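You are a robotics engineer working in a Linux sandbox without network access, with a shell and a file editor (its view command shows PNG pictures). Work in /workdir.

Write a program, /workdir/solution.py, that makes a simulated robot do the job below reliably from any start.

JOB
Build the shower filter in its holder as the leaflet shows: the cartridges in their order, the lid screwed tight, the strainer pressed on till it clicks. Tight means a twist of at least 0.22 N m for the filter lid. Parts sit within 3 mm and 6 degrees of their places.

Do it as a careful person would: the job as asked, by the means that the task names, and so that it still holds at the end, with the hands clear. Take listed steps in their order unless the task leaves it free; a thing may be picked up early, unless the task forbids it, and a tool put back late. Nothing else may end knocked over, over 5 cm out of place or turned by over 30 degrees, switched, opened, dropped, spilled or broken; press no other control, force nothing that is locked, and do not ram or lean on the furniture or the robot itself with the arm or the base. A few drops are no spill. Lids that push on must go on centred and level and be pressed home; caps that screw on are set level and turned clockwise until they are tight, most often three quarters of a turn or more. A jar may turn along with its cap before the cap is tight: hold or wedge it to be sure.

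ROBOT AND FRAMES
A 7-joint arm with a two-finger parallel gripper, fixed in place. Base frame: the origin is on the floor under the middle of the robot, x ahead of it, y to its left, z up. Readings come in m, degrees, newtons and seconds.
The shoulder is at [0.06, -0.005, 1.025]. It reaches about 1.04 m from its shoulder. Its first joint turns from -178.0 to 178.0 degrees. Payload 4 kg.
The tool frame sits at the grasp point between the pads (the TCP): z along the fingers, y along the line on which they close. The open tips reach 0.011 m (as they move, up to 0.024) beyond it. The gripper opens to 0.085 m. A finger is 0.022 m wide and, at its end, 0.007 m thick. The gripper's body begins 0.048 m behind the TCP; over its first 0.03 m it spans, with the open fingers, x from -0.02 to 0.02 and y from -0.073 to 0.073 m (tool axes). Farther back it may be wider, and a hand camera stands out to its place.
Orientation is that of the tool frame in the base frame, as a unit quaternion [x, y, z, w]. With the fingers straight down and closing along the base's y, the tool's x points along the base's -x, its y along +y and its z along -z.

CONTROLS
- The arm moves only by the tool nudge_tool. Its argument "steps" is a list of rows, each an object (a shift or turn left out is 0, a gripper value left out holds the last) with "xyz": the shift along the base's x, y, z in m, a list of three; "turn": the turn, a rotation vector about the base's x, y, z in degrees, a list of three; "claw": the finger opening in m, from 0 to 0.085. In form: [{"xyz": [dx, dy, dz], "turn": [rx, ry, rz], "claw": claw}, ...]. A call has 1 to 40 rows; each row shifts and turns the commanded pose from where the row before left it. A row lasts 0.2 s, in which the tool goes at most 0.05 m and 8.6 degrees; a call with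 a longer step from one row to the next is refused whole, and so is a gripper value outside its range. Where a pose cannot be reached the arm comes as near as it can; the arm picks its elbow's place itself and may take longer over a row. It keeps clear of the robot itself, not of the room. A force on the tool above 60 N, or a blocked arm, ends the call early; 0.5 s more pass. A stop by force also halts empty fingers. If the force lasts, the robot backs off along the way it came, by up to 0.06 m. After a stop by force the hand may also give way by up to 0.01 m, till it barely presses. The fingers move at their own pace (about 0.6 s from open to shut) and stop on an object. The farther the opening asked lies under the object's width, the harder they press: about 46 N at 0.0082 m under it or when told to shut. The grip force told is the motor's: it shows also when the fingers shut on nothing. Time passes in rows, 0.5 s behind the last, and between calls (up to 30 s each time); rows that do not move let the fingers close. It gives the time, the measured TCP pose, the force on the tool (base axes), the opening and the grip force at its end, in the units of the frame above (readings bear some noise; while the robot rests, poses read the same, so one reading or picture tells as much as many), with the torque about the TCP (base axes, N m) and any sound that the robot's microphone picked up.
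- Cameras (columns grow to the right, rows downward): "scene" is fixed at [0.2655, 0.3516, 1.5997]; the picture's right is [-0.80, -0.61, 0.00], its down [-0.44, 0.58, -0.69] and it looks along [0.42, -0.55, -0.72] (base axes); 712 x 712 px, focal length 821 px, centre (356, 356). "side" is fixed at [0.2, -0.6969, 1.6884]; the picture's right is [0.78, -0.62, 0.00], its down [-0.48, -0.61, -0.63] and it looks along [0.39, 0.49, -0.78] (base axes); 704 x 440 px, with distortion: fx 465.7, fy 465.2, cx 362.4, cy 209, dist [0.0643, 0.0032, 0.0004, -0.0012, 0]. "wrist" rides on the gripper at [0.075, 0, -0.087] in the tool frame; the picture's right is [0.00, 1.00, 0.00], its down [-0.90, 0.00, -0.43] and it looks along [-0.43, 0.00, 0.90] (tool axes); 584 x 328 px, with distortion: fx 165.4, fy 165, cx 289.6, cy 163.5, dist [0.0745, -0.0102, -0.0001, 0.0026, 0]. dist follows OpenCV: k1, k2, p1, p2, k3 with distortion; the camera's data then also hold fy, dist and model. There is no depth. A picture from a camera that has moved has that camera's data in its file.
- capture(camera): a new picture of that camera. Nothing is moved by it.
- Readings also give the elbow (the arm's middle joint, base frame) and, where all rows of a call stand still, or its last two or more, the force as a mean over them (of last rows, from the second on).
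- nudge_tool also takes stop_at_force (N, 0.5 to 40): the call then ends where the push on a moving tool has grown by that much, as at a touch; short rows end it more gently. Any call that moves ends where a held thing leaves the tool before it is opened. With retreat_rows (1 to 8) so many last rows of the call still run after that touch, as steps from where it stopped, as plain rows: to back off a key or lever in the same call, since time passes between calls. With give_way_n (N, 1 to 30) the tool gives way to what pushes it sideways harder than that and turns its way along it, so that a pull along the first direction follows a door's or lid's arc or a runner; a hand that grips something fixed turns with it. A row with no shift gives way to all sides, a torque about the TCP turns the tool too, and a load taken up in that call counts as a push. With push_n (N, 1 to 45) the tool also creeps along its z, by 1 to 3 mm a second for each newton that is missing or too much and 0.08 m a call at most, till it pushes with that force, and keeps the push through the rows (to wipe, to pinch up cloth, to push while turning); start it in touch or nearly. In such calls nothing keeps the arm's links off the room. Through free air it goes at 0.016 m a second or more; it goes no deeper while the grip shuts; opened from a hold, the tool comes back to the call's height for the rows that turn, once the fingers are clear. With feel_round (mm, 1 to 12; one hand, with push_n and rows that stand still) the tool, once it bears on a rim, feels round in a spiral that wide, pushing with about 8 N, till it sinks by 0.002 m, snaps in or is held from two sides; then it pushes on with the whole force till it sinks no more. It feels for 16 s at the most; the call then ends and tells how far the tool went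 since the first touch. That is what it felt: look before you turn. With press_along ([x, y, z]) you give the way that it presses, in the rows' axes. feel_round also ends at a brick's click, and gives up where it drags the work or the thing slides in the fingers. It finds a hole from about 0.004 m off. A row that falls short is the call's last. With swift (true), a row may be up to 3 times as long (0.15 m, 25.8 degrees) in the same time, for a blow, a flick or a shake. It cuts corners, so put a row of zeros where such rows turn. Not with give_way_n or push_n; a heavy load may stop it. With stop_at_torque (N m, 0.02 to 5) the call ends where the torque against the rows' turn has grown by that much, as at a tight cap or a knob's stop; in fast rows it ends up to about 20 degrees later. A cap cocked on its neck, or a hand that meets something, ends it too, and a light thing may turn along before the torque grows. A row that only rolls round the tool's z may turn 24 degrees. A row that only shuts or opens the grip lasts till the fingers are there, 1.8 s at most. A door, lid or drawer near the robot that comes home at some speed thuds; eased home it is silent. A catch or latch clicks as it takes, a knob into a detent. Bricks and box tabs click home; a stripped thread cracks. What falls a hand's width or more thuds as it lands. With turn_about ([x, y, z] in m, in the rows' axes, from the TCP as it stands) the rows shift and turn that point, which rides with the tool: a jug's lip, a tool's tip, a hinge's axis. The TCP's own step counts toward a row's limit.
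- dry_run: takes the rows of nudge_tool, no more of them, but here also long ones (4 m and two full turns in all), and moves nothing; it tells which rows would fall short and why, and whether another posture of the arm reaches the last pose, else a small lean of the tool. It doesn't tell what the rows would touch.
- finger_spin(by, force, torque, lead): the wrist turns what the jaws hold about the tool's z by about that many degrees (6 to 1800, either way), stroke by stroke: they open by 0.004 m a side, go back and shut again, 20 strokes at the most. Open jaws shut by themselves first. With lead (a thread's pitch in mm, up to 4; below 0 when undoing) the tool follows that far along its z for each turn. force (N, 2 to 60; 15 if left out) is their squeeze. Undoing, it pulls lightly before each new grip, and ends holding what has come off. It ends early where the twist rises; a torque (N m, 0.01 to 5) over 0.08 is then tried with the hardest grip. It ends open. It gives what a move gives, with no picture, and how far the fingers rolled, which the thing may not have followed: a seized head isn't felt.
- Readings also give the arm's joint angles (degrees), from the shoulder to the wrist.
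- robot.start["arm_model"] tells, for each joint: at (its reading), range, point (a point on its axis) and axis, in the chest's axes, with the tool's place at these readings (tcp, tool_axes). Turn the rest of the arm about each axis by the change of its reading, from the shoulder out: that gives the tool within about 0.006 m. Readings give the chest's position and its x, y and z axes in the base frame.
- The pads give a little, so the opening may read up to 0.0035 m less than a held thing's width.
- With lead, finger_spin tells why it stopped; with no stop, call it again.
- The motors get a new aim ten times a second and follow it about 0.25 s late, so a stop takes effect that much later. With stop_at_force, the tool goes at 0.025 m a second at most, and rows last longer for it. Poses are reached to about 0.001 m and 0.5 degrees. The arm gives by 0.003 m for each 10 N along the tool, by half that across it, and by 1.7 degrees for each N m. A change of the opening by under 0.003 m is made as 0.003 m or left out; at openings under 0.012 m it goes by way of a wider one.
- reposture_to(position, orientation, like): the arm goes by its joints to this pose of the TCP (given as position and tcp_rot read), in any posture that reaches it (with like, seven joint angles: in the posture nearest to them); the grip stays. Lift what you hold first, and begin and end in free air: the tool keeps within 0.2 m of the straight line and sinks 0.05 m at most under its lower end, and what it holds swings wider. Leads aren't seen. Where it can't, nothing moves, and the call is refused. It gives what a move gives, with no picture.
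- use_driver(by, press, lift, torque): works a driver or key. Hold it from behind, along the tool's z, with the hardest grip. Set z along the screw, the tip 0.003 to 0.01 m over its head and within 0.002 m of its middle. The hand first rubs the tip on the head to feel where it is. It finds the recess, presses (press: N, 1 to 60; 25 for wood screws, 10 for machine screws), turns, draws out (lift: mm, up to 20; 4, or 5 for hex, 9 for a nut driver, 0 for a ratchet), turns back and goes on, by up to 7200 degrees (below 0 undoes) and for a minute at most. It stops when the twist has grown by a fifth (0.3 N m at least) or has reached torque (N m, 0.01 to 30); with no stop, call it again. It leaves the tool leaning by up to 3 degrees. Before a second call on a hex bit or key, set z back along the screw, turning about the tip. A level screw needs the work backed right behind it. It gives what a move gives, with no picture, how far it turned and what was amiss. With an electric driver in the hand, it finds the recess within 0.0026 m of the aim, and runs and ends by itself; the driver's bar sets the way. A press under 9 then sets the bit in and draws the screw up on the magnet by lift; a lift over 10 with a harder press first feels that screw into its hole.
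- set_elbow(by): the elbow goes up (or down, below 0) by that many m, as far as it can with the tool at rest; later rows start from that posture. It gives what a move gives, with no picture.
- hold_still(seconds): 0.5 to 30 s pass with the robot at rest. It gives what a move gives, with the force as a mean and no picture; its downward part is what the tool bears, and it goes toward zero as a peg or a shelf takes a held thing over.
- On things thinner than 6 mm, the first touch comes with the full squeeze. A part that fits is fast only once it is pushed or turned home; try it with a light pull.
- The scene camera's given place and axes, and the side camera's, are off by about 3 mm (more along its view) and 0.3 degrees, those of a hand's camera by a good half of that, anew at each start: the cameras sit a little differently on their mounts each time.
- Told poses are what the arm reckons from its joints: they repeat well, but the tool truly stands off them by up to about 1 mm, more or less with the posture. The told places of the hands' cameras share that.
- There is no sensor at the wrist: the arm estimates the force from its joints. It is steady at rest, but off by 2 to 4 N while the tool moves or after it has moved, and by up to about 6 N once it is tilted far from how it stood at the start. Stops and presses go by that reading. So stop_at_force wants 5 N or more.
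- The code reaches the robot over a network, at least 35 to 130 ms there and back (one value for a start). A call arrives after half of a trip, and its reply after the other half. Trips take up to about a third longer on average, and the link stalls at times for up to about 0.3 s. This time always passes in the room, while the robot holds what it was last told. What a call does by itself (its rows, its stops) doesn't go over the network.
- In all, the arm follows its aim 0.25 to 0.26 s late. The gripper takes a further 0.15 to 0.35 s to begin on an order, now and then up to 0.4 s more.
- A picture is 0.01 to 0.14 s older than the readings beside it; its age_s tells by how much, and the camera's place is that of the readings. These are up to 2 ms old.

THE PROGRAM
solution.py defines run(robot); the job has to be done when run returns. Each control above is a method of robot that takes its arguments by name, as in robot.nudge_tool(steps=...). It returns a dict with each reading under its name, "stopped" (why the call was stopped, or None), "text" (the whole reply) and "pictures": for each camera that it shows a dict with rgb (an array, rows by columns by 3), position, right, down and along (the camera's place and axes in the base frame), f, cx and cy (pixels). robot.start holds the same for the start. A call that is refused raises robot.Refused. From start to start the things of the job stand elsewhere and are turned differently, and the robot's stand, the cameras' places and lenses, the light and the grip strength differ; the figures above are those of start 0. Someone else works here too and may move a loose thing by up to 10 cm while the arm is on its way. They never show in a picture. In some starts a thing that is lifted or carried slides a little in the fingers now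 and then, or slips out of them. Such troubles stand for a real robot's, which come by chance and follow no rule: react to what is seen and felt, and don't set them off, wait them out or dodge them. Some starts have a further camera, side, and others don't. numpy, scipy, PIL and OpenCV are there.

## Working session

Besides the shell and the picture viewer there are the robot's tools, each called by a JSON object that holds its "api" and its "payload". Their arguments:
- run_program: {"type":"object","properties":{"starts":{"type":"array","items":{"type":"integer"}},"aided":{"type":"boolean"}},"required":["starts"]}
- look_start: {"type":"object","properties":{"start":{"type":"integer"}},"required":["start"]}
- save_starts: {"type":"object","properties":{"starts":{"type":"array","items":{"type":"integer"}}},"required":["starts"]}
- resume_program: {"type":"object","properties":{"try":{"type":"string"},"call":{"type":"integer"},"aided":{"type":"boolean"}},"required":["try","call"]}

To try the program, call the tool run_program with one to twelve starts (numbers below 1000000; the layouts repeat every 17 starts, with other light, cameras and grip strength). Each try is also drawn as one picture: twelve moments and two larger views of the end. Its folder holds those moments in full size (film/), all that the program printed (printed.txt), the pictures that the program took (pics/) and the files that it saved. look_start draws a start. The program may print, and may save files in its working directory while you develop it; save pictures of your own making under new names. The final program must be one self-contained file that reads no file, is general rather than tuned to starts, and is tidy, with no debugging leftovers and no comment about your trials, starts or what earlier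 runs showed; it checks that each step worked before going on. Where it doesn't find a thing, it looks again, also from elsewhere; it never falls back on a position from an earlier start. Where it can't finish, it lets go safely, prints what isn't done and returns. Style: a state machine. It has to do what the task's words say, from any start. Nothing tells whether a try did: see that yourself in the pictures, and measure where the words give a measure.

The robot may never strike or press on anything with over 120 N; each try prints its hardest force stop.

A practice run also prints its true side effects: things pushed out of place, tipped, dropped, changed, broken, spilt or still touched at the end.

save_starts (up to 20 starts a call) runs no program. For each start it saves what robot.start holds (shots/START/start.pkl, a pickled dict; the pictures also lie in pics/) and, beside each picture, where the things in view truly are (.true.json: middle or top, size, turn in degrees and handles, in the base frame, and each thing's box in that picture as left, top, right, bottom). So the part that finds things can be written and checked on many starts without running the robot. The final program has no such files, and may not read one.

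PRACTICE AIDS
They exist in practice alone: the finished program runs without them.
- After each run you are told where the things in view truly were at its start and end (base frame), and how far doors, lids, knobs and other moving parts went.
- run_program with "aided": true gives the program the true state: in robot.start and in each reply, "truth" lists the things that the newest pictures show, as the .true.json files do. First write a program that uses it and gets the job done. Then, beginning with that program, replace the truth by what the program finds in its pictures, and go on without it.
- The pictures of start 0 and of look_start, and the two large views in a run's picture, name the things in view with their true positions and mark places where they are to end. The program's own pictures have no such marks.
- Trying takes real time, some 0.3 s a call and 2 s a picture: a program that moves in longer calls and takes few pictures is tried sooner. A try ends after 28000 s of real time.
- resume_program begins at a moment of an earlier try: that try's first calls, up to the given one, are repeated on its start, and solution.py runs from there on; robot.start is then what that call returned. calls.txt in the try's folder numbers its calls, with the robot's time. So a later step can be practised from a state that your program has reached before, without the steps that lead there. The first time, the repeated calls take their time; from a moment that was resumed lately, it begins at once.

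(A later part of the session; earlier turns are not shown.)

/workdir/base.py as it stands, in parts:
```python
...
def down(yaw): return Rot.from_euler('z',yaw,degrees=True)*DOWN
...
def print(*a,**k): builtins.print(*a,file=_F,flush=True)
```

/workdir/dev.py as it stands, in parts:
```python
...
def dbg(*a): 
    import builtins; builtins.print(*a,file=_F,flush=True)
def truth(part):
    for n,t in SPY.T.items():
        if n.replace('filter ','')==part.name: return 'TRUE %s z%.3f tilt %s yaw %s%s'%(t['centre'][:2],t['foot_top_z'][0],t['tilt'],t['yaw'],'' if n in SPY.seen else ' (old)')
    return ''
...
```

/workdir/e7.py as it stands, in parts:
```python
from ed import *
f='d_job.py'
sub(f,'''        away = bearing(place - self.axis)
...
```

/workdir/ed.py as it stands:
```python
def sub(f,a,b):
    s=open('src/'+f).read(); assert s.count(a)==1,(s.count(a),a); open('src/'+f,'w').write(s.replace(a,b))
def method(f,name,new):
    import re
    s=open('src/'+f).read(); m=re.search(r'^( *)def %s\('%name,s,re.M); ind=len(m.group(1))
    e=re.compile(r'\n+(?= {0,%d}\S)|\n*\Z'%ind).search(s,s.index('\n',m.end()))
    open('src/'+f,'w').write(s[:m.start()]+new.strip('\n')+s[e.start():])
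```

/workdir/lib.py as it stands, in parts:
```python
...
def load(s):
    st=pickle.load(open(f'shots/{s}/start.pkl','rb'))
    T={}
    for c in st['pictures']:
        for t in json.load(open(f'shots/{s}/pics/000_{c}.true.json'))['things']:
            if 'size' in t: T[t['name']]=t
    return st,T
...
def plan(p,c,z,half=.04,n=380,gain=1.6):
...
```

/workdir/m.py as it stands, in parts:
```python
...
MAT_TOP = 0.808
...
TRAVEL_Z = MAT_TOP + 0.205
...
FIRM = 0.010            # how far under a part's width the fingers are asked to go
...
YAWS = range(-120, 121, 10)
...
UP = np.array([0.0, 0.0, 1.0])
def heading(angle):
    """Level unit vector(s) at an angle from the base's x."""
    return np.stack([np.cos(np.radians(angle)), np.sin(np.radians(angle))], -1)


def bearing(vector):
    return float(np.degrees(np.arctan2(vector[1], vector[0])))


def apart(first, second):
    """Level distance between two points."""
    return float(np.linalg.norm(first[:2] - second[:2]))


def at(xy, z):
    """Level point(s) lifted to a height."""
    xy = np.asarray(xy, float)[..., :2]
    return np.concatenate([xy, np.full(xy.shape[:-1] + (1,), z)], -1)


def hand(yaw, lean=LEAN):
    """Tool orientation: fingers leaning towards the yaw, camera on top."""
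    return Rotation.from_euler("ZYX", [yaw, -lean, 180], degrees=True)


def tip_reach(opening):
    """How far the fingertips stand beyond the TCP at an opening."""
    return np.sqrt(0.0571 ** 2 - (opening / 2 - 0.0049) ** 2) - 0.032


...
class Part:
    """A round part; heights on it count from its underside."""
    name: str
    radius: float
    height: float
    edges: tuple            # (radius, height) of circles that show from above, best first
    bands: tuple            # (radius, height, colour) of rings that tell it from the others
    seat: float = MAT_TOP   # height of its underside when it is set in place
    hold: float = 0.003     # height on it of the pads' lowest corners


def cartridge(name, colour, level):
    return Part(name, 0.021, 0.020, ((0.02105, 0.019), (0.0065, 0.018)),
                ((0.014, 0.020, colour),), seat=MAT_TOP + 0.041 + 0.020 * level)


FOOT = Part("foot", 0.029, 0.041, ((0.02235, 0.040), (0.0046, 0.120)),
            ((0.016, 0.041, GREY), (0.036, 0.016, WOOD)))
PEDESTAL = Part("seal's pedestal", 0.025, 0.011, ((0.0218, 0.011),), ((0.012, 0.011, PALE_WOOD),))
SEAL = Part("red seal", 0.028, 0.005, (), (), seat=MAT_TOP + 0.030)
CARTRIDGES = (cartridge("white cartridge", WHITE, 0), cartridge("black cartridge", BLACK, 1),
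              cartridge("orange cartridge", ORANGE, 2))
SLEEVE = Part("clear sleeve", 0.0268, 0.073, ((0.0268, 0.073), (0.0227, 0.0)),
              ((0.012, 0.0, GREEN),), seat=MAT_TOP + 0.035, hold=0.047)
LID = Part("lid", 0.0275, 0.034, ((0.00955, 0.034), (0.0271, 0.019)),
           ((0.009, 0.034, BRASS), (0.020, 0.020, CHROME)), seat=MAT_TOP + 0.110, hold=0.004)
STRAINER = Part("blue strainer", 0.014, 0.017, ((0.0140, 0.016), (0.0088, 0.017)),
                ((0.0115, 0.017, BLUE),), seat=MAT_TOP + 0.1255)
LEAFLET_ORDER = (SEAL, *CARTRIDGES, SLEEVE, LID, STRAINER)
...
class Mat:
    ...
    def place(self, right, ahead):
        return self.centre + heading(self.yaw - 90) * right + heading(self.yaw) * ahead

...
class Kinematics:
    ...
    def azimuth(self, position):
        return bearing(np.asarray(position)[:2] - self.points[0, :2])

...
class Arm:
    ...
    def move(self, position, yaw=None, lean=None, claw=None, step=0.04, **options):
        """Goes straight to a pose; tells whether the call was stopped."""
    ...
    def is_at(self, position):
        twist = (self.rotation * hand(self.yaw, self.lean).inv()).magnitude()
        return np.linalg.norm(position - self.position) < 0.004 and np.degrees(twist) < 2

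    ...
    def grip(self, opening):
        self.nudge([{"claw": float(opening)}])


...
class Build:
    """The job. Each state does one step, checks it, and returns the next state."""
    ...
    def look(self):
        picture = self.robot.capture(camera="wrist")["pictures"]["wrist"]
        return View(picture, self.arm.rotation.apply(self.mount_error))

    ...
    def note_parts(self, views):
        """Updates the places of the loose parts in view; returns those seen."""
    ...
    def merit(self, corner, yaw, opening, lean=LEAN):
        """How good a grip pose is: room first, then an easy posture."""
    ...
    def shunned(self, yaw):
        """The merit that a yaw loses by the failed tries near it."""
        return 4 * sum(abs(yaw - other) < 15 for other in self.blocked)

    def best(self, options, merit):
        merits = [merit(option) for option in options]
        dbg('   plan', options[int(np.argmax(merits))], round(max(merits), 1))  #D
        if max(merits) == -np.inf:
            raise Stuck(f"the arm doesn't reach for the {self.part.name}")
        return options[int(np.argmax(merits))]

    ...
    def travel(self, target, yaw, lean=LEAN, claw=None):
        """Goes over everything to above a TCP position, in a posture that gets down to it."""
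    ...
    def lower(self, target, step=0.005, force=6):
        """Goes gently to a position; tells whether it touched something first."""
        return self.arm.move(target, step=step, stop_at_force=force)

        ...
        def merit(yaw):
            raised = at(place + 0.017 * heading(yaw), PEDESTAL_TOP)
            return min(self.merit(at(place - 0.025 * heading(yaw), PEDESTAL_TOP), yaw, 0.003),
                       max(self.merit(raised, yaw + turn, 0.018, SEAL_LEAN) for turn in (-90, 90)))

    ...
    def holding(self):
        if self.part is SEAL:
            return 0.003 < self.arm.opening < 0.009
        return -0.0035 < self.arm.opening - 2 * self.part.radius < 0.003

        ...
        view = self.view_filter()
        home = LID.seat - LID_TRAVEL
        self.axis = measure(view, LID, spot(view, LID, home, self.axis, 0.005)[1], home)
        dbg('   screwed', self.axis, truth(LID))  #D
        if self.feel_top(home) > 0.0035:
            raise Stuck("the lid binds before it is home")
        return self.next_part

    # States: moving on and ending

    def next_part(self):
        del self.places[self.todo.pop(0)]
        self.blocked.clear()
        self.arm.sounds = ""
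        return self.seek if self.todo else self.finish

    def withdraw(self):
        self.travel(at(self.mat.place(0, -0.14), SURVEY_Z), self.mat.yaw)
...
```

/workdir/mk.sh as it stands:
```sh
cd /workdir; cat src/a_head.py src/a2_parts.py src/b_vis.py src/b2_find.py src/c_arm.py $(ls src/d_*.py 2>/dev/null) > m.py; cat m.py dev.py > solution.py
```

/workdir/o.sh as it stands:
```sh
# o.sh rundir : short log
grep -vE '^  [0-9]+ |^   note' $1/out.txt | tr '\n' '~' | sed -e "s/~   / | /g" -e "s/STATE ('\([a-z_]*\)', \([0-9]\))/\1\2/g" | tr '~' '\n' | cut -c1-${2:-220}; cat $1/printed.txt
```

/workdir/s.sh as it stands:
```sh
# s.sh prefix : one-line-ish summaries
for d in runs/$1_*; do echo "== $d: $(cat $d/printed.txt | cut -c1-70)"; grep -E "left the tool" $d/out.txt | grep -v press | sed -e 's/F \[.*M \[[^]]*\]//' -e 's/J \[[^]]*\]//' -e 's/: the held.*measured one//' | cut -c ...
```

{"api": "run_program", "payload": {"starts": [300,301,302,303,304,305,306,307,308,309,310,311], "aided": true}}

```text
start 300: the program ran to its end; ended at 691 s after 456 calls; force stops 0; side effects: none; picture: runs/040_start300/film.png
truly, at the start (base frame, m): red seal middle [0.611, 0.071, 0.819], turned -89.0 degrees; white filter cartridge middle [0.482, -0.459, 0.818], turned 129.0 degrees; black filter cartridge middle [0.496, 0.034, 0.818], turned -146.0 degrees; orange filter cartridge middle [0.564, -0.217, 0.818], turned -78.0 degrees; clear sleeve middle [0.625, 0.31, 0.844], turned -28.0 degrees; filter lid middle [0.653, -0.4, 0.825], turned -159.0 degrees; blue strainer middle [0.639, -0.194, 0.816], turned 153.0 degrees; dabber dish middle [0.738, -0.362, 0.89], slid to -0.0 (shut 0.0, open 0.004); filter foot middle [0.573, -0.079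, 0.868], turned -89.0 degrees; polish remover dabber middle [0.738, -0.362, 0.841], turned -89.0 degrees; filter work board middle [0.558, -0.079, 0.812], turned -89.0 degrees; gel pot lid middle [0.74, -0.472, 0.827], turned -89.0 degrees
truly, at the end (base frame, m): red seal middle [0.573, -0.079, 0.841], turned -25.0 degrees; white filter cartridge middle [0.573, -0.079, 0.859], turned 156.0 degrees; black filter cartridge middle [0.573, -0.079, 0.879], turned -59.0 degrees; orange filter cartridge middle [0.573, -0.079, 0.899], turned -71.0 degrees; clear sleeve middle [0.573, -0.079, 0.88], turned -2.0 degrees; filter lid middle [0.573, -0.079, 0.929], turned -167.0 degrees; blue strainer middle [0.573, -0.079, 0.941], turned 163.0 degrees; filter foot middle [0.573, -0.079, 0.868], turned -92.0 degrees; filter work board middle [0.558, -0.079, 0.812], turned -89.0 degrees; filter leaflet middle [0.776, -0.076, 0.933], turned -89.0 degrees; dabber dish middle [0.738, -0.362, 0.89], slid to -0.0 (shut 0.0, open 0.004)
truly, parts that move: dabber dish slides from 0 (shut) to 4 (open) mm: -0 at the start, -0 to -0 on the way, -0 at the end; nail care drawer slides from 0 (shut) to 425 (open) mm: 0 at the start, 0 to 0 on the way, 0 at the end; roller set lid turns from 0 (shut) to 92 (open) degrees: -0 at the start, -0 to -0 on the way, -0 at the end; makeup drawer slides from 0 (shut) to 425 (open) mm: 0 at the start, 0 to 0 on the way, 0 at the end; sanitizer start button slides from 0 (shut) to 2 (open) mm: -0 at the start, -0 to -0 on the way, -0 at the end; wax warmer lid turns from 0 (shut) to 100 (open) degrees: -0 at the start, -0 to -0 on the way, -0 at the end; wax warmer dial turns from 0 (shut) to 140 (open) degrees: 0 at the start, 0 to 0 on the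 way, 0 at the end
The shower filter is built.

start 301: the program ran to its end; ended at 643 s after 438 calls; force stops 0; side effects: none; picture: runs/040_start301/film.png
truly, at the start (base frame, m): red seal middle [0.61, 0.049, 0.819], turned -91.0 degrees; white filter cartridge middle [0.489, -0.492, 0.818], turned -54.0 degrees; black filter cartridge middle [0.508, 0.014, 0.818], turned 123.0 degrees; orange filter cartridge middle [0.475, -0.342, 0.818], turned -65.0 degrees; clear sleeve middle [0.653, 0.224, 0.844], turned 65.0 degrees; filter lid middle [0.621, -0.189, 0.825], turned 11.0 degrees; blue strainer middle [0.551, -0.381, 0.816], turned 141.0 degrees; filter foot middle [0.567, -0.101, 0.868], turned -91.0 degrees; filter work board middle [0.552, -0.1, 0.812], turned -91.0 degrees; filter leaflet middle [0.771, -0.104, 0.933], turned -91.0 degrees; dabber dish middle [0.724, -0.388, 0.89], slid to -0.0 (shut 0.0, open 0.004); polish remover dabber middle [0.724, -0.388, 0.841], turned -91.0 degrees
truly, at the end (base frame, m): red seal middle [0.568, -0.101, 0.841], turned -25.0 degrees; white filter cartridge middle [0.567, -0.101, 0.859], turned -27.0 degrees; black filter cartridge middle [0.568, -0.1, 0.879], turned -152.0 degrees; orange filter cartridge middle [0.567, -0.1, 0.899], turned -47.0 degrees; clear sleeve middle [0.567, -0.101, 0.88], turned 101.0 degrees; filter lid middle [0.567, -0.101, 0.929], turned -69.0 degrees; blue strainer middle [0.567, -0.101, 0.941], turned 172.0 degrees; filter foot middle [0.567, -0.101, 0.868], turned -94.0 degrees; filter work board middle [0.552, -0.1, 0.812], turned -91.0 degrees; filter leaflet middle [0.771, -0.104, 0.933], turned -91.0 degrees
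truly, parts that move: dabber dish slides from 0 (shut) to 4 (open) mm: -0 at the start, -0 to -0 on the way, -0 at the end; nail care drawer slides from 0 (shut) to 425 (open) mm: 0 at the start, 0 to 0 on the way, 0 at the end; wax warmer dial turns from 0 (shut) to 140 (open) degrees: 0 at the start, 0 to 0 on the way, 0 at the end; roller set lid turns from 0 (shut) to 92 (open) degrees: -0 at the start, -0 to -0 on the way, -0 at the end; makeup drawer slides from 0 (shut) to 425 (open) mm: 0 at the start, 0 to 0 on the way, 0 at the end; sanitizer start button slides from 0 (shut) to 2 (open) mm: -0 at the start, -0 to -0 on the way, -0 at the end; sanitizer box lid turns from 0 (shut) to 100 (open) degrees: -0 at the start, -0 to -0 on the way, -0 at the end; wax warmer lid turns from 0 (shut) to 100 (open) degrees: -0 at the start, -0 to -0 on the way, -0 at the end
The shower filter is built.

start 302: the program ran to its end; ended at 638 s after 425 calls; force stops 0; side effects: none; picture: runs/040_start302/film.png
truly, at the start (base frame, m): red seal middle [0.613, 0.172, 0.819], turned -84.0 degrees; white filter cartridge middle [0.658, -0.045, 0.818], turned -104.0 degrees; black filter cartridge middle [0.444, 0.303, 0.818], turned -114.0 degrees; orange filter cartridge middle [0.676, -0.159, 0.818], turned 125.0 degrees; clear sleeve middle [0.613, 0.372, 0.844], turned 54.0 degrees; filter lid middle [0.502, 0.055, 0.825], turned -148.0 degrees; blue strainer middle [0.511, -0.353, 0.816], turned -161.0 degrees; filter foot middle [0.59, 0.018, 0.868], turned -83.0 degrees; filter work board middle [0.576, 0.016, 0.812], turned -83.0 degrees
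truly, at the end (base frame, m): red seal middle [0.591, 0.018, 0.841], turned -69.0 degrees; white filter cartridge middle [0.59, 0.018, 0.859], turned 135.0 degrees; black filter cartridge middle [0.59, 0.018, 0.879], turned -147.0 degrees; orange filter cartridge middle [0.59, 0.018, 0.899], turned 64.0 degrees; clear sleeve middle [0.59, 0.018, 0.88], turned 9.0 degrees; filter lid middle [0.591, 0.018, 0.929], turned 162.0 degrees; blue strainer middle [0.591, 0.018, 0.941], turned 148.0 degrees; filter foot middle [0.591, 0.018, 0.868], turned -86.0 degrees; filter work board middle [0.576, 0.016, 0.812], turned -83.0 degrees; filter leaflet middle [0.793, 0.041, 0.933], turned -83.0 degrees
truly, parts that move: dabber dish slides from 0 (shut) to 4 (open) mm: -0 at the start, -0 to -0 on the way, -0 at the end; nail care drawer slides from 0 (shut) to 425 (open) mm: 0 at the start, 0 to 0 on the way, 0 at the end; roller set lid turns from 0 (shut) to 92 (open) degrees: -0 at the start, -0 to -0 on the way, -0 at the end; makeup drawer slides from 0 (shut) to 425 (open) mm: 0 at the start, 0 to 0 on the way, 0 at the end; sanitizer start button slides from 0 (shut) to 2 (open) mm: -0 at the start, -0 to -0 on the way, -0 at the end
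The shower filter is built.

start 303: the program ran to its end; ended at 615 s after 414 calls; force stops 0; side effects: none; picture: runs/040_start303/film.png
truly, at the start (base frame, m): red seal middle [0.593, -0.002, 0.819], turned -93.0 degrees; white filter cartridge middle [0.452, -0.019, 0.818], turned 48.0 degrees; black filter cartridge middle [0.609, -0.081, 0.818], turned 140.0 degrees; orange filter cartridge middle [0.58, -0.437, 0.818], turned -79.0 degrees; clear sleeve middle [0.575, 0.236, 0.844], turned 96.0 degrees; filter lid middle [0.496, -0.251, 0.825], turned -20.0 degrees; blue strainer middle [0.568, -0.285, 0.816], turned -131.0 degrees; spare toothbrush head middle [0.711, 0.143, 0.838], turned -93.0 degrees
truly, at the end (base frame, m): red seal middle [0.545, -0.149, 0.841], turned -11.0 degrees; white filter cartridge middle [0.545, -0.149, 0.859], turned -4.0 degrees; black filter cartridge middle [0.546, -0.149, 0.879], turned -125.0 degrees; orange filter cartridge middle [0.546, -0.15, 0.899], turned -62.0 degrees; clear sleeve middle [0.545, -0.149, 0.88], turned 122.0 degrees; filter lid middle [0.545, -0.15, 0.929], turned -66.0 degrees; blue strainer middle [0.545, -0.15, 0.941], turned -122.0 degrees; filter foot middle [0.545, -0.15, 0.868], turned -95.0 degrees; filter work board middle [0.53, -0.149, 0.812], turned -93.0 degrees; filter leaflet middle [0.749, -0.16, 0.933], turned -93.0 degrees
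truly, parts that move: dabber dish slides from 0 (shut) to 4 (open) mm: -0 at the start, -0 to -0 on the way, -0 at the end; nail care drawer slides from 0 (shut) to 425 (open) mm: 0 at the start, 0 to 0 on the way, 0 at the end; roller set lid turns from 0 (shut) to 92 (open) degrees: -0 at the start, -0 to -0 on the way, -0 at the end; makeup drawer slides from 0 (shut) to 425 (open) mm: 0 at the start, 0 to 0 on the way, 0 at the end; sanitizer start button slides from 0 (shut) to 2 (open) mm: -0 at the start, -0 to -0 on the way, -0 at the end; wax warmer lid turns from 0 (shut) to 100 (open) degrees: -0 at the start, -0 to -0 on the way, -0 at the end
The shower filter is built.

start 304: the program ran to its end; ended at 652 s after 450 calls; force stops 0; side effects: none; picture: runs/040_start304/film.png
truly, at the start (base frame, m): red seal middle [0.578, 0.07, 0.819], turned -84.0 degrees; white filter cartridge middle [0.55, -0.28, 0.818], turned 22.0 degrees; black filter cartridge middle [0.435, 0.027, 0.818], turned 165.0 degrees; orange filter cartridge middle [0.478, -0.276, 0.818], turned 121.0 degrees; clear sleeve middle [0.539, 0.289, 0.844], turned -11.0 degrees; filter lid middle [0.519, -0.389, 0.825], turned -131.0 degrees; blue strainer middle [0.498, -0.147, 0.816], turned 98.0 degrees
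truly, at the end (base frame, m): red seal middle [0.555, -0.084, 0.841], turned -26.0 degrees; white filter cartridge middle [0.555, -0.084, 0.859], turned 38.0 degrees; black filter cartridge middle [0.555, -0.084, 0.879], turned 114.0 degrees; orange filter cartridge middle [0.555, -0.084, 0.899], turned 140.0 degrees; clear sleeve middle [0.555, -0.083, 0.88], turned 24.0 degrees; filter lid middle [0.554, -0.084, 0.929], turned -162.0 degrees; blue strainer middle [0.554, -0.084, 0.941], turned 88.0 degrees; filter foot middle [0.554, -0.084, 0.868], turned -87.0 degrees; filter work board middle [0.54, -0.085, 0.812], turned -84.0 degrees; filter leaflet middle [0.757, -0.062, 0.933], turned -84.0 degrees; dabber dish middle [0.745, -0.35, 0.89], slid to -0.0 (shut 0.0, open 0.004)
truly, parts that move: dabber dish slides from 0 (shut) to 4 (open) mm: -0 at the start, -0 to -0 on the way, -0 at the end; nail care drawer slides from 0 (shut) to 425 (open) mm: 0 at the start, 0 to 0 on the way, 0 at the end; roller set lid turns from 0 (shut) to 92 (open) degrees: -0 at the start, -0 to -0 on the way, -0 at the end; sanitizer start button slides from 0 (shut) to 2 (open) mm: -0 at the start, -0 to -0 on the way, -0 at the end; makeup drawer slides from 0 (shut) to 425 (open) mm: 0 at the start, 0 to 0 on the way, 0 at the end; hair styling drawer slides from 0 (shut) to 425 (open) mm: 0 at the start, 0 to 0 on the way, 0 at the end
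The shower filter is built.

start 305: the program ran to its end; ended at 664 s after 436 calls; force stops 0; side effects: none; picture: runs/040_start305/film.png
truly, at the start (base frame, m): red seal middle [0.738, 0.002, 0.819], turned -90.0 degrees; white filter cartridge middle [0.628, -0.113, 0.818], turned -120.0 degrees; black filter cartridge middle [0.684, 0.176, 0.818], turned 101.0 degrees; orange filter cartridge middle [0.74, -0.485, 0.818], turned 38.0 degrees; clear sleeve middle [0.673, 0.246, 0.844], turned -85.0 degrees; filter lid middle [0.656, -0.242, 0.825], turned 3.0 degrees; blue strainer middle [0.613, -0.445, 0.816], turned -4.0 degrees
truly, at the end (base frame, m): red seal middle [0.698, -0.148, 0.841], turned -8.0 degrees; white filter cartridge middle [0.698, -0.148, 0.859], turned -123.0 degrees; black filter cartridge middle [0.698, -0.149, 0.879], turned 27.0 degrees; orange filter cartridge middle [0.697, -0.149, 0.899], turned 75.0 degrees; clear sleeve middle [0.698, -0.148, 0.88], turned -59.0 degrees; filter lid middle [0.698, -0.148, 0.929], turned -70.0 degrees; blue strainer middle [0.698, -0.148, 0.941], turned 16.0 degrees; filter foot middle [0.698, -0.148, 0.868], turned -93.0 degrees; filter work board middle [0.683, -0.148, 0.812], turned -90.0 degrees; filter leaflet middle [0.901, -0.148, 0.933], turned -90.0 degrees
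truly, parts that move: dabber dish slides from 0 (shut) to 4 (open) mm: -0 at the start, -0 to -0 on the way, -0 at the end; nail care drawer slides from 0 (shut) to 425 (open) mm: 0 at the start, 0 to 0 on the way, 0 at the end; wax warmer dial turns from 0 (shut) to 140 (open) degrees: 0 at the start, 0 to 0 on the way, 0 at the end; roller set lid turns from 0 (shut) to 92 (open) degrees: -0 at the start, -0 to -0 on the way, -0 at the end; makeup drawer slides from 0 (shut) to 425 (open) mm: 0 at the start, 0 to 0 on the way, 0 at the end; sanitizer start button slides from 0 (shut) to 2 (open) mm: -0 at the start, -0 to -0 on the way, -0 at the end
The shower filter is built.

start 306: the program ran to its end; ended at 731 s after 488 calls; force stops 0; side effects: none; picture: runs/040_start306/film.png
truly, at the start (base frame, m): red seal middle [0.725, -0.13, 0.819], turned -97.0 degrees; white filter cartridge middle [0.581, -0.333, 0.818], turned 26.0 degrees; black filter cartridge middle [0.673, 0.123, 0.818], turned -164.0 degrees; orange filter cartridge middle [0.642, -0.636, 0.818], turned 112.0 degrees; clear sleeve middle [0.748, 0.105, 0.844], turned -113.0 degrees; filter lid middle [0.593, -0.223, 0.825], turned 74.0 degrees; blue strainer middle [0.669, -0.346, 0.816], turned 79.0 degrees
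truly, at the end (base frame, m): red seal middle [0.669, -0.275, 0.841], turned -168.0 degrees; white filter cartridge middle [0.669, -0.275, 0.859], turned -46.0 degrees; black filter cartridge middle [0.668, -0.274, 0.879], turned 158.0 degrees; orange filter cartridge middle [0.669, -0.275, 0.899], turned 100.0 degrees; clear sleeve middle [0.669, -0.275, 0.88], turned -168.0 degrees; filter lid middle [0.668, -0.275, 0.929], turned -43.0 degrees; blue strainer middle [0.668, -0.275, 0.941], turned -21.0 degrees; filter foot middle [0.668, -0.275, 0.868], turned -99.0 degrees; filter work board middle [0.653, -0.273, 0.812], turned -96.0 degrees; filter leaflet middle [0.87, -0.298, 0.933], turned -96.0 degrees
truly, parts that move: dabber dish slides from 0 (shut) to 4 (open) mm: -0 at the start, -0 to -0 on the way, -0 at the end; nail care drawer slides from 0 (shut) to 425 (open) mm: 0 at the start, 0 to 0 on the way, 0 at the end; wax warmer dial turns from 0 (shut) to 140 (open) degrees: 0 at the start, 0 to 0 on the way, 0 at the end; roller set lid turns from 0 (shut) to 92 (open) degrees: -0 at the start, -0 to -0 on the way, -0 at the end; sanitizer start button slides from 0 (shut) to 2 (open) mm: -0 at the start, -0 to -0 on the way, -0 at the end; makeup drawer slides from 0 (shut) to 425 (open) mm: 0 at the start, 0 to 0 on the way, 0 at the end; wax warmer lid turns from 0 (shut) to 100 (open) degrees: -0 at the start, -0 to -0 on the way, -0 at the end
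The shower filter is built.

start 307: the program ran to its end; ended at 767 s after 508 calls; force stops 0; side effects: none; picture: runs/040_start307/film.png
truly, at the start (base frame, m): red seal middle [0.686, 0.02, 0.819], turned -96.0 degrees; white filter cartridge middle [0.569, -0.192, 0.818], turned -14.0 degrees; black filter cartridge middle [0.579, 0.064, 0.818], turned -27.0 degrees; orange filter cartridge middle [0.517, -0.101, 0.818], turned 168.0 degrees; clear sleeve middle [0.699, 0.162, 0.844], turned 22.0 degrees; filter lid middle [0.613, -0.416, 0.825], turned 163.0 degrees; blue strainer middle [0.547, -0.272, 0.816], turned 94.0 degrees
truly, at the end (base frame, m): red seal middle [0.632, -0.126, 0.841], turned -102.0 degrees; white filter cartridge middle [0.632, -0.125, 0.859], turned -26.0 degrees; black filter cartridge middle [0.632, -0.126, 0.879], turned 41.0 degrees; orange filter cartridge middle [0.632, -0.126, 0.899], turned 161.0 degrees; clear sleeve middle [0.631, -0.125, 0.88], turned 68.0 degrees; filter lid middle [0.631, -0.126, 0.929], turned 154.0 degrees; blue strainer middle [0.623, -0.226, 0.822], turned -159.0 degrees; filter foot middle [0.631, -0.126, 0.868], turned -99.0 degrees; filter work board middle [0.616, -0.124, 0.812], turned -96.0 degrees; filter leaflet middle [0.834, -0.146, 0.933], turned -96.0 degrees; dabber dish middle [0.764, -0.425, 0.89], slid to -0.0 (shut 0.0, open 0.004)
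truly, parts that move: dabber dish slides from 0 (shut) to 4 (open) mm: -0 at the start, -0 to -0 on the way, -0 at the end; nail care drawer slides from 0 (shut) to 425 (open) mm: 0 at the start, 0 to 0 on the way, 0 at the end; roller set lid turns from 0 (shut) to 92 (open) degrees: -0 at the start, -0 to -0 on the way, -0 at the end; sanitizer start button slides from 0 (shut) to 2 (open) mm: -0 at the start, -0 to -0 on the way, -0 at the end; makeup drawer slides from 0 (shut) to 425 (open) mm: 0 at the start, 0 to 0 on the way, 0 at the end; wax warmer lid turns from 0 (shut) to 100 (open) degrees: -0 at the start, -0 to -0 on the way, -0 at the end
Stopped: the step 'seek' keeps failing. Not done: blue strainer.

start 308: the program ran to its end; ended at 694 s after 453 calls; force stops 0; side effects: none; picture: runs/040_start308/film.png
truly, at the start (base frame, m): red seal middle [0.628, 0.018, 0.819], turned -95.0 degrees; white filter cartridge middle [0.448, -0.251, 0.818], turned 9.0 degrees; black filter cartridge middle [0.555, -0.032, 0.818], turned 116.0 degrees; orange filter cartridge middle [0.534, -0.434, 0.818], turned 97.0 degrees; clear sleeve middle [0.672, 0.17, 0.844], turned 146.0 degrees; filter lid middle [0.547, -0.349, 0.825], turned 159.0 degrees; blue strainer middle [0.555, -0.516, 0.816], turned 53.0 degrees; spare toothbrush head middle [0.749, 0.128, 0.838], turned -95.0 degrees; spare toothbrush head middle [0.752, 0.158, 0.838], turned -95.0 degrees; filter foot middle [0.575, -0.127, 0.868], turned -95.0 degrees; tweezers middle [0.769, 0.232, 0.803], turned -15.0 degrees; filter work board middle [0.56, -0.126, 0.812], turned -95.0 degrees; pacifier middle [0.778, 0.341, 0.823], turned -95.0 degrees; eyelash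 curler middle [0.832, 0.211, 0.803], turned 3.0 degrees; filter leaflet middle [0.778, -0.146, 0.933], turned -95.0 degrees
truly, at the end (base frame, m): red seal middle [0.575, -0.127, 0.841], turned -25.0 degrees; white filter cartridge middle [0.576, -0.127, 0.859], turned 34.0 degrees; black filter cartridge middle [0.575, -0.127, 0.879], turned -165.0 degrees; orange filter cartridge middle [0.575, -0.128, 0.899], turned 96.0 degrees; clear sleeve middle [0.575, -0.127, 0.88], turned -167.0 degrees; filter lid middle [0.575, -0.127, 0.929], turned 153.0 degrees; blue strainer middle [0.575, -0.127, 0.941], turned 91.0 degrees; filter foot middle [0.575, -0.127, 0.868], turned -98.0 degrees; filter work board middle [0.56, -0.126, 0.812], turned -95.0 degrees; filter leaflet middle [0.778, -0.146, 0.933], turned -95.0 degrees; dabber dish middle [0.71, -0.426, 0.89], slid to -0.0 (shut 0.0, open 0.004)
truly, parts that move: dabber dish slides from 0 (shut) to 4 (open) mm: -0 at the start, -0 to -0 on the way, -0 at the end; nail care drawer slides from 0 (shut) to 425 (open) mm: 0 at the start, 0 to 0 on the way, 0 at the end; wax warmer dial turns from 0 (shut) to 140 (open) degrees: 0 at the start, 0 to 0 on the way, 0 at the end; roller set lid turns from 0 (shut) to 92 (open) degrees: -0 at the start, -0 to -0 on the way, -0 at the end; makeup drawer slides from 0 (shut) to 425 (open) mm: 0 at the start, 0 to 0 on the way, 0 at the end; sanitizer start button slides from 0 (shut) to 2 (open) mm: -0 at the start, -0 to -0 on the way, -0 at the end
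The shower filter is built.

start 309: the program ran to its end; ended at 718 s after 486 calls; force stops 0; side effects: none; picture: runs/040_start309/film.png
truly, at the start (base frame, m): red seal middle [0.697, -0.069, 0.819], turned -94.0 degrees; white filter cartridge middle [0.587, -0.107, 0.818], turned 43.0 degrees; black filter cartridge middle [0.742, 0.192, 0.818], turned -17.0 degrees; orange filter cartridge middle [0.579, -0.404, 0.818], turned -149.0 degrees; clear sleeve middle [0.552, 0.001, 0.844], turned 56.0 degrees; filter lid middle [0.575, -0.477, 0.825], turned 5.0 degrees; blue strainer middle [0.554, -0.305, 0.816], turned -22.0 degrees
truly, at the end (base frame, m): red seal middle [0.647, -0.216, 0.841], turned -31.0 degrees; white filter cartridge middle [0.647, -0.215, 0.859], turned 32.0 degrees; black filter cartridge middle [0.647, -0.216, 0.879], turned 12.0 degrees; orange filter cartridge middle [0.647, -0.216, 0.899], turned -50.0 degrees; clear sleeve middle [0.647, -0.215, 0.88], turned 112.0 degrees; filter lid middle [0.647, -0.216, 0.929], turned -17.0 degrees; blue strainer middle [0.647, -0.216, 0.941], turned -13.0 degrees; filter foot middle [0.647, -0.216, 0.868], turned -97.0 degrees; filter work board middle [0.632, -0.215, 0.812], turned -94.0 degrees; filter leaflet middle [0.85, -0.23, 0.933], turned -94.0 degrees
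truly, parts that move: dabber dish slides from 0 (shut) to 4 (open) mm: -0 at the start, -0 to -0 on the way, -0 at the end; nail care drawer slides from 0 (shut) to 425 (open) mm: 0 at the start, 0 to 0 on the way, 0 at the end; wax warmer dial turns from 0 (shut) to 140 (open) degrees: 0 at the start, 0 to 0 on the way, 0 at the end; roller set lid turns from 0 (shut) to 92 (open) degrees: -0 at the start, -0 to -0 on the way, -0 at the end; makeup drawer slides from 0 (shut) to 425 (open) mm: 0 at the start, 0 to 0 on the way, 0 at the end; sanitizer start button slides from 0 (shut) to 2 (open) mm: -0 at the start, -0 to -0 on the way, -0 at the end
The shower filter is built.

start 310: the program ran to its end; ended at 643 s after 425 calls; force stops 0; side effects: none; picture: runs/040_start310/film.png
truly, at the start (base frame, m): red seal middle [0.574, -0.068, 0.819], turned -94.0 degrees; white filter cartridge middle [0.562, -0.557, 0.818], turned 15.0 degrees; black filter cartridge middle [0.481, 0.14, 0.818], turned 133.0 degrees; orange filter cartridge middle [0.475, -0.416, 0.818], turned -11.0 degrees; clear sleeve middle [0.452, -0.102, 0.844], turned -134.0 degrees; filter lid middle [0.398, -0.518, 0.825], turned 96.0 degrees; blue strainer middle [0.494, -0.541, 0.816], turned -111.0 degrees; filter foot middle [0.525, -0.215, 0.868], turned -94.0 degrees; filter work board middle [0.51, -0.214, 0.812], turned -94.0 degrees
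truly, at the end (base frame, m): red seal middle [0.526, -0.215, 0.841], turned -33.0 degrees; white filter cartridge middle [0.525, -0.215, 0.859], turned 33.0 degrees; black filter cartridge middle [0.525, -0.215, 0.879], turned -170.0 degrees; orange filter cartridge middle [0.525, -0.215, 0.899], turned -17.0 degrees; clear sleeve middle [0.525, -0.215, 0.88], turned -168.0 degrees; filter lid middle [0.525, -0.215, 0.929], turned 71.0 degrees; blue strainer middle [0.525, -0.215, 0.941], turned -91.0 degrees; filter foot middle [0.525, -0.215, 0.868], turned -96.0 degrees; filter work board middle [0.51, -0.214, 0.812], turned -94.0 degrees; filter leaflet middle [0.728, -0.228, 0.933], turned -94.0 degrees; dabber dish middle [0.667, -0.51, 0.89], slid to -0.0 (shut 0.0, open 0.004)
truly, parts that move: dabber dish slides from 0 (shut) to 4 (open) mm: -0 at the start, -0 to -0 on the way, -0 at the end; nail care drawer slides from 0 (shut) to 425 (open) mm: 0 at the start, 0 to 0 on the way, 0 at the end; wax warmer dial turns from 0 (shut) to 140 (open) degrees: 0 at the start, 0 to 0 on the way, 0 at the end; roller set switch turns from -11 (shut) to 11 (open) degrees: -11 at the start, -11 to -11 on the way, -11 at the end; roller set lid turns from 0 (shut) to 92 (open) degrees: -0 at the start, -0 to -0 on the way, -0 at the end; makeup drawer slides from 0 (shut) to 425 (open) mm: 0 at the start, 0 to 0 on the way, 0 at the end
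The shower filter is built.

start 311: the program ran to its end; ended at 673 s after 428 calls; force stops 0; side effects: none; picture: runs/040_start311/film.png
truly, at the start (base frame, m): red seal middle [0.615, 0.044, 0.819], turned -88.0 degrees; white filter cartridge middle [0.504, -0.242, 0.818], turned -59.0 degrees; black filter cartridge middle [0.462, -0.015, 0.818], turned -169.0 degrees; orange filter cartridge middle [0.57, -0.519, 0.818], turned -17.0 degrees; clear sleeve middle [0.495, 0.083, 0.844], turned -25.0 degrees; filter lid middle [0.51, -0.342, 0.825], turned -73.0 degrees; blue strainer middle [0.505, -0.148, 0.816], turned -172.0 degrees; filter foot middle [0.58, -0.107, 0.868], turned -88.0 degrees; filter work board middle [0.565, -0.108, 0.812], turned -88.0 degrees; filter leaflet middle [0.783, -0.1, 0.933], turned -88.0 degrees; spare toothbrush head middle [0.722, 0.168, 0.838], turned -88.0 degrees
truly, at the end (base frame, m): red seal middle [0.58, -0.107, 0.841], turned 4.0 degrees; white filter cartridge middle [0.58, -0.107, 0.859], turned 40.0 degrees; black filter cartridge middle [0.58, -0.107, 0.879], turned 151.0 degrees; orange filter cartridge middle [0.58, -0.108, 0.899], turned 11.0 degrees; clear sleeve middle [0.579, -0.107, 0.88], turned 53.0 degrees; filter lid middle [0.58, -0.107, 0.929], turned -101.0 degrees; blue strainer middle [0.58, -0.107, 0.941], turned -180.0 degrees; filter foot middle [0.58, -0.107, 0.868], turned -88.0 degrees; filter work board middle [0.565, -0.108, 0.812], turned -88.0 degrees; filter leaflet middle [0.783, -0.1, 0.933], turned -88.0 degrees; dabber dish middle [0.75, -0.387, 0.89], slid to -0.0 (shut 0.0, open 0.004)
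truly, parts that move: dabber dish slides from 0 (shut) to 4 (open) mm: -0 at the start, -0 to -0 on the way, -0 at the end; nail care drawer slides from 0 (shut) to 425 (open) mm: 0 at the start, 0 to 0 on the way, 0 at the end; wax warmer dial turns from 0 (shut) to 140 (open) degrees: 0 at the start, 0 to 0 on the way, 0 at the end; roller set lid turns from 0 (shut) to 92 (open) degrees: -0 at the start, -0 to -0 on the way, -0 at the end; makeup drawer slides from 0 (shut) to 425 (open) mm: 0 at the start, 0 to 0 on the way, 0 at the end
The shower filter is built.
```

```bash
cd /workdir && cp final_v1.py solution.py; sh s.sh 040; sh o.sh runs/040_start307 220 | grep -A14 '^seek1' | head -30; grep -h "left the tool" runs/03[2-9]*/out.txt runs/040*/out.txt | grep -v press | awk '{print $2}' | sort | uniq -c
```

```text
== runs/040_start300: The shower filter is built.
check_seal7 x2, seat_seal7 x2, 1451:0.18 1463:0.29 1475:0.35 1487:0.48 P22 P22 P20 P32 
== runs/040_start301: The shower filter is built.
1464:0.21 1475:0.32 1487:0.43 1499:0.66 P22 P20 P32 
== runs/040_start302: The shower filter is built.
1464:0.24 1476:0.31 1488:0.35 1499:0.69 P22 P20 P32 
== runs/040_start303: The shower filter is built.
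1464:0.31 1476:0.05 1487:0.45 1499:0.57 P22 P36 P20 P32 P45 
== runs/040_start304: The shower filter is built.
pick2 x2, seek2 x3, 1464:0.14 1476:0.27 1488:0.51 1500:0.44 P22 P20 P32 
== runs/040_start305: The shower filter is built.
survey7 x2, 1452:0.25 1464:0.13 1475:0.5 1487:0.45 P22 P20 P32 
== runs/040_start306: The shower filter is built.
  245 carry/travel/move t 332.8 [0.7187, -0.0162, 1.0132]  w 0.0432 0.0  stopped in row 4 heard=thud
  265 carry/travel/rise/move t 363.2 [0.7325, 0.0461, 1.0131]  w 0.0432 0.2  stopped in row 4
  314 carry/travel/rise/move t 443.0 [0.5909, -0.2199, 0.9685]  w 0.0452 0.1  stopped in row 4
carry2 x2, carry3 x3, let_go3 x2, pick2 x2, pick3 x3, put_back3 x2, seek2 x2, seek3 x4, 1452:0.19 1463:0.26 1475:0.4 1487:0.49 P22 P20 P32 P45 
== runs/040_start307: Stopped: the step 'seek' keeps failing. Not done: blue strainer.
  387 carry/travel/move t 592.6 [0.5952, -0.1811, 1.0135]  w 0.0175 0.1  stopped in row 4 heard=thud
let_go1 x9, pick1 x9, seek1 x10, 1452:-0.02 1464:0.15 1476:0.37 1488:0.74 P22 
== runs/040_start308: The shower filter is built.
check_seal7 x2, pick6 x2, seat_seal7 x2, seek6 x3, 1440:0.26 1451:0.26 1463:0.36 1475:0.42 P22 P22 P20 P32 
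== runs/040_start309: The shower filter is built.
check_seal7 x3, seat_seal7 x3, survey7 x2, 1452:0.29 1464:0.21 1476:0.28 1488:0.58 P22 P22 P22 P20 P32 
== runs/040_start310: The shower filter is built.
1452:0.21 1463:0.26 1475:0.34 1487:0.56 P22 P20 P32 P45 
== runs/040_start311: The shower filter is built.
1464:0.22 1476:0.32 1488:0.43 1500:0.62 P22 P20 
seek1
pick1 | plan (10, 35.0) 16.8 | close 0.76 [ 0.5467 -0.2729] TRUE [0.547, -0.272] z0.808 tilt 0 yaw 94.0
carry1 | plan 30 16.6
put_back1
let_go1
seek1
seek1
pick1 | plan (30, 35.0) 16.6 | close 0.29 [ 0.6215 -0.2265] TRUE [0.627, -0.224] z0.805 tilt 90 yaw -143.0
let_go1
seek1
pick1 | plan (20, 35.0) 16.7 | close 0.28 [ 0.6322 -0.2225] TRUE [0.626, -0.223] z0.805 tilt 90 yaw -151.0
let_go1
seek1
pick1 | plan (30, 35.0) 16.6 | close 0.34 [ 0.632 -0.222] TRUE [0.627, -0.223] z0.805 tilt 90 yaw -159.0
let_go1
seek1
pick1 | plan (20, 35.0) 16.7 | close 0.3 [ 0.6314 -0.2219] TRUE [0.627, -0.224] z0.805 tilt 90 yaw -147.0
let_go1
seek1
pick1 | plan (20, 35.0) 16.7 | close 0.28 [ 0.6312 -0.2218] TRUE [0.626, -0.224] z0.805 tilt 90 yaw -158.0
let_go1
seek1
pick1 | plan (30, 35.0) 16.6 | close 0.3 [ 0.6311 -0.2221] TRUE [0.625, -0.224] z0.805 tilt 90 yaw -159.0
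let_go1
seek1
pick1 | plan (20, 35.0) 16.7 | close 0.29 [ 0.6299 -0.2237] TRUE [0.624, -0.226] z0.805 tilt 90 yaw -148.0
let_go1
seek1
pick1 | plan (20, 35.0) 16.7 | close 0.29 [ 0.6318 -0.224 ] TRUE [0.623, -0.226] z0.805 tilt 90 yaw -159.0
let_go1
      2 carry/travel/move
      7 carry/travel/rise/move
      1 fit_seal/fit_seal/travel/rise/move
      1 fit_seal/travel/move
      1 fit_seal/travel/rise/move
      6 pick_seal/move
```

```bash
cd /workdir && cat mont.py; cat > v1.py <<'E'
import pickle,numpy as np,cv2
from lib import *
ims=[]
for d,name in (('039_start200','clear sleeve'),('040_start307','blue strainer')):
    L=pickle.load(open(f'runs/{d}/log.pkl','rb')); n=0
    for i,(who,p) in enumerate(L):
        t=p['truth'].get(name)
        if t and t['tilt']>45 and name in p['seen']:
            c=np.array(t['centre']); dist=np.linalg.norm(c-p['position'])
            if dist<0.40 and n<6:
                print(i,who,round(dist,2),t if n==0 else ''); n+=1
                ims.append(plan(p,c,c[2],half=.07 if 'sl' in name else .035,n=300))
cv2.imwrite('v_tip.png',np.vstack([np.hstack(ims[i:i+4]) for i in (0,4,8)]))
E
python3 v1.py
```

```text
import sys, cv2, numpy as np
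def mont(ims, cols, size=None):
    if size: ims=[cv2.resize(i,size,interpolation=cv2.INTER_AREA if i.shape[1]>size[0] else cv2.INTER_CUBIC) for i in ims]
    h=max(i.shape[0] for i in ims); w=max(i.shape[1] for i in ims)
    rows=(len(ims)+cols-1)//cols
    out=np.zeros((rows*h,cols*w,3),np.uint8)
    for k,i in enumerate(ims):
        r,c=divmod(k,cols); out[r*h:r*h+i.shape[0],c*w:c*w+i.shape[1]]=i
    return out
33 seek/look 0.31 {'name': 'clear sleeve', 'centre': [0.55, 0.37, 0.835], 'size': [0.054, 0.052, 0.073], 'yaw': -4.0, 'tilt': 90, 'foot_top_z': [0.798, 0.872]}
37 survey/look 0.35 
39 seek/look 0.31 
43 survey/look 0.38 
44 survey/look 0.33 
46 seek/look 0.31 
39 seek/look 0.33 {'name': 'blue strainer', 'centre': [0.627, -0.224, 0.822], 'size': [0.028, 0.028, 0.017], 'yaw': -143.0, 'tilt': 90, 'foot_top_z': [0.805, 0.838]}
40 seek/look 0.31 
41 pick/look 0.16 
42 seek/look 0.31 
43 pick/look 0.16 
44 seek/look 0.31 
```

View /workdir/v_tip.png

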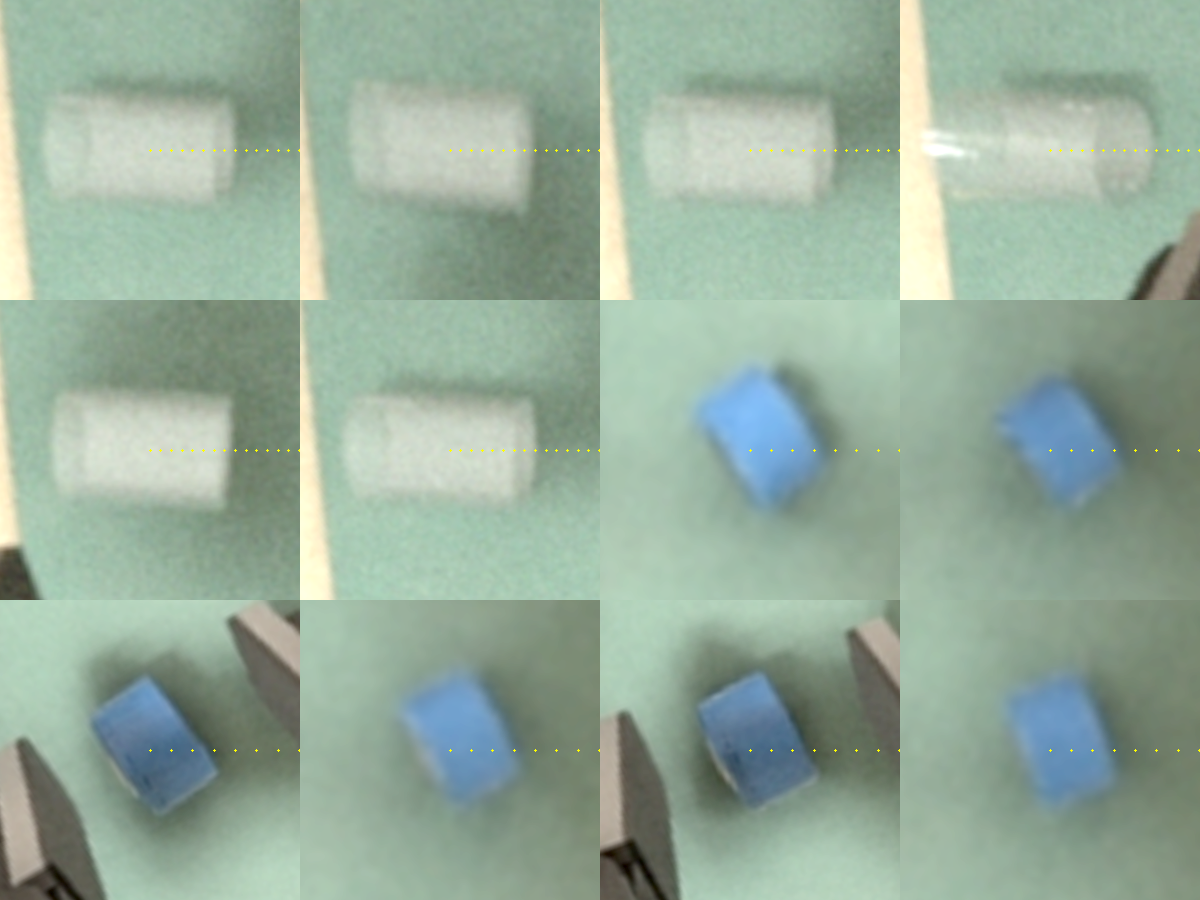

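```bash
cd /workdir && cp -r src src_v1 && cat > e1.py <<'E'
from ed import *
sub('a2_parts.py','''    hold: float = 0.003     # height on it of the pads' lowest corners
''','''    hold: float = 0.003     # height on it of the pads' lowest corners

    def rims(self, tilt, towards=0.0):
        """Points on its outer edges, from its middle, when its top leans towards a bearing."""
        circle = heading(np.arange(0, 360, 10))
        points = np.vstack([at(radius * circle, height - self.height / 2)
                            for radius, height in (*self.edges, (self.radius, 0))])
        return Rotation.from_euler("ZY", [towards, tilt], degrees=True).apply(points)

    def middle_height(self, tilt):
        """How high its middle is when it rests at a tilt."""
        return -self.rims(tilt)[:, 2].min()
''')
sub('d_job.py','''    # States: moving on and ending
''','''    # States: fallen parts

    def free_place(self):
        """A spot on the near half of the mat with room all round."""
        others = [self.axis, self.pedestal] + [self.places[part] for part in self.todo[1:]
                                               if part in self.places]
        spots = [self.mat.place(right, ahead) for right in np.linspace(-0.3, 0.3, 25)
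                 for ahead in (-0.04, 0)]
        return max(spots, key=lambda place: min(apart(place, other) for other in others)
                   - 0.2 * apart(place, self.axis))

    def quarter_turn(self, place, tilt, bearings):
        """Takes a fallen part across its width, turns its top up by a right angle,
        and sets it down. Its top leans towards one of the bearings."""
        arm, part = self.arm, self.part
        width, opening = 2 * part.radius, 2 * part.radius + 0.016
        before = at(place, MAT_TOP + part.middle_height(tilt))
        after = at(self.free_place(), MAT_TOP + part.middle_height(tilt - 90))
        sense, yaw = self.best(
            [(sense, (towards + 90 * sense + 90) % 360 - 180)
             for towards in bearings for sense in (1, -1)],
            lambda option: self.merit(before - 0.012 * UP, option[1], opening, 10 - 45 * option[0])
            - 7 * option[0] - self.shunned(option[1]))
        first, last = 10 - 45 * sense, 10 + 45 * sense
        # The fingertips go past the part's middle, as far as they clear the mat in both poses.
        rising = at(sense * heading(yaw), 0)
        past = hand(yaw, first).apply([0, 0, 0.010])
        tips = sum(way * max(past @ way, MAT_TOP + 0.0115 - middle[2])
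                   for way, middle in ((UP, before), (rising, after)))
        held = tip_reach(width) * UP - hand(yaw, first).inv().apply(tips)
        target = before - hand(yaw, first).apply(held)
        self.travel(target, yaw, first, claw=opening)
        self.lower(target)
        if arm.is_at(target):
            arm.grip(width - FIRM)
        if not self.holding():
            self.blocked.append(yaw)
            return self.let_go
        yaw = self.best(YAWS, lambda yaw: self.merit(after - 0.008 * UP, yaw, opening, last))
        target = after - hand(yaw, last).apply(held)
        self.travel(target, yaw, last)
        self.lower(target - 0.002 * UP)
        dbg('   turned', sense, yaw, (arm.position - target) * 1000, arm.opening)  #D
        self.last_top = yaw + 90 - 90 * sense  #D
        self.places[part] = after[:2]
        return self.let_go

    # States: moving on and ending
''')
E
python3 e1.py && cat > xt.py <<'E'
# practice harness: turns each part through its poses and takes pictures
def run(robot):
    B=Build(robot); s=B.find_workplace
    while s!=B.seek: s=s()
    arm=B.arm
    def T(part):
        return [t for n,t in SPY.T.items() if n.replace('filter ','')==part.name][0]
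    def shots(part,top):
        p=B.places[part]; yaw=arm.model.azimuth(p)
        B.travel(at(p-0.05*heading(yaw),TRAVEL_Z),yaw,claw=0.085); B.look(); SPY.log[-1][1].update(part=part.name,top=top,k=0)
        p=np.array(T(part)['centre'][:2]); B.places[part]=p
        for k,d in enumerate((0,0.07,-0.07)):
            cam=at(p+d*heading(top),MAT_TOP+0.24)
            arm.move(cam-hand(yaw).apply([0.075,0,-0.087])); B.look(); SPY.log[-1][1].update(part=part.name,top=top,k=k+1)
        dbg('POSE',part.name,round(top),truth(part))
    for part in (STRAINER,LID,CARTRIDGES[int(abs(B.axis[0])*1e4)%3],SLEEVE):
        B.todo=[part]+[q for q in LEAFLET_ORDER if q is not part]
        B.note_parts([B.look()]) if 0 else None
        shots(part,0)
        top=None
        for n in range(2 if part is SLEEVE else 4):
            t=T(part); tilt=t['tilt']
            if tilt<10:
                B.quarter_turn(B.places[part],0,range(0,360,20))(); top=B.last_top+180
            else:
                B.quarter_turn(B.places[part],*((180,range(0,360,20)) if tilt>170 else (-90,[top+180]) if n==1 and part is not SLEEVE and tilt<100 else (tilt,[top])))(); top=B.last_top
            shots(part,top)
E
sh mk.sh; cat m.py xt.py dev.py > solution.py
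```

```text
(no output)
```

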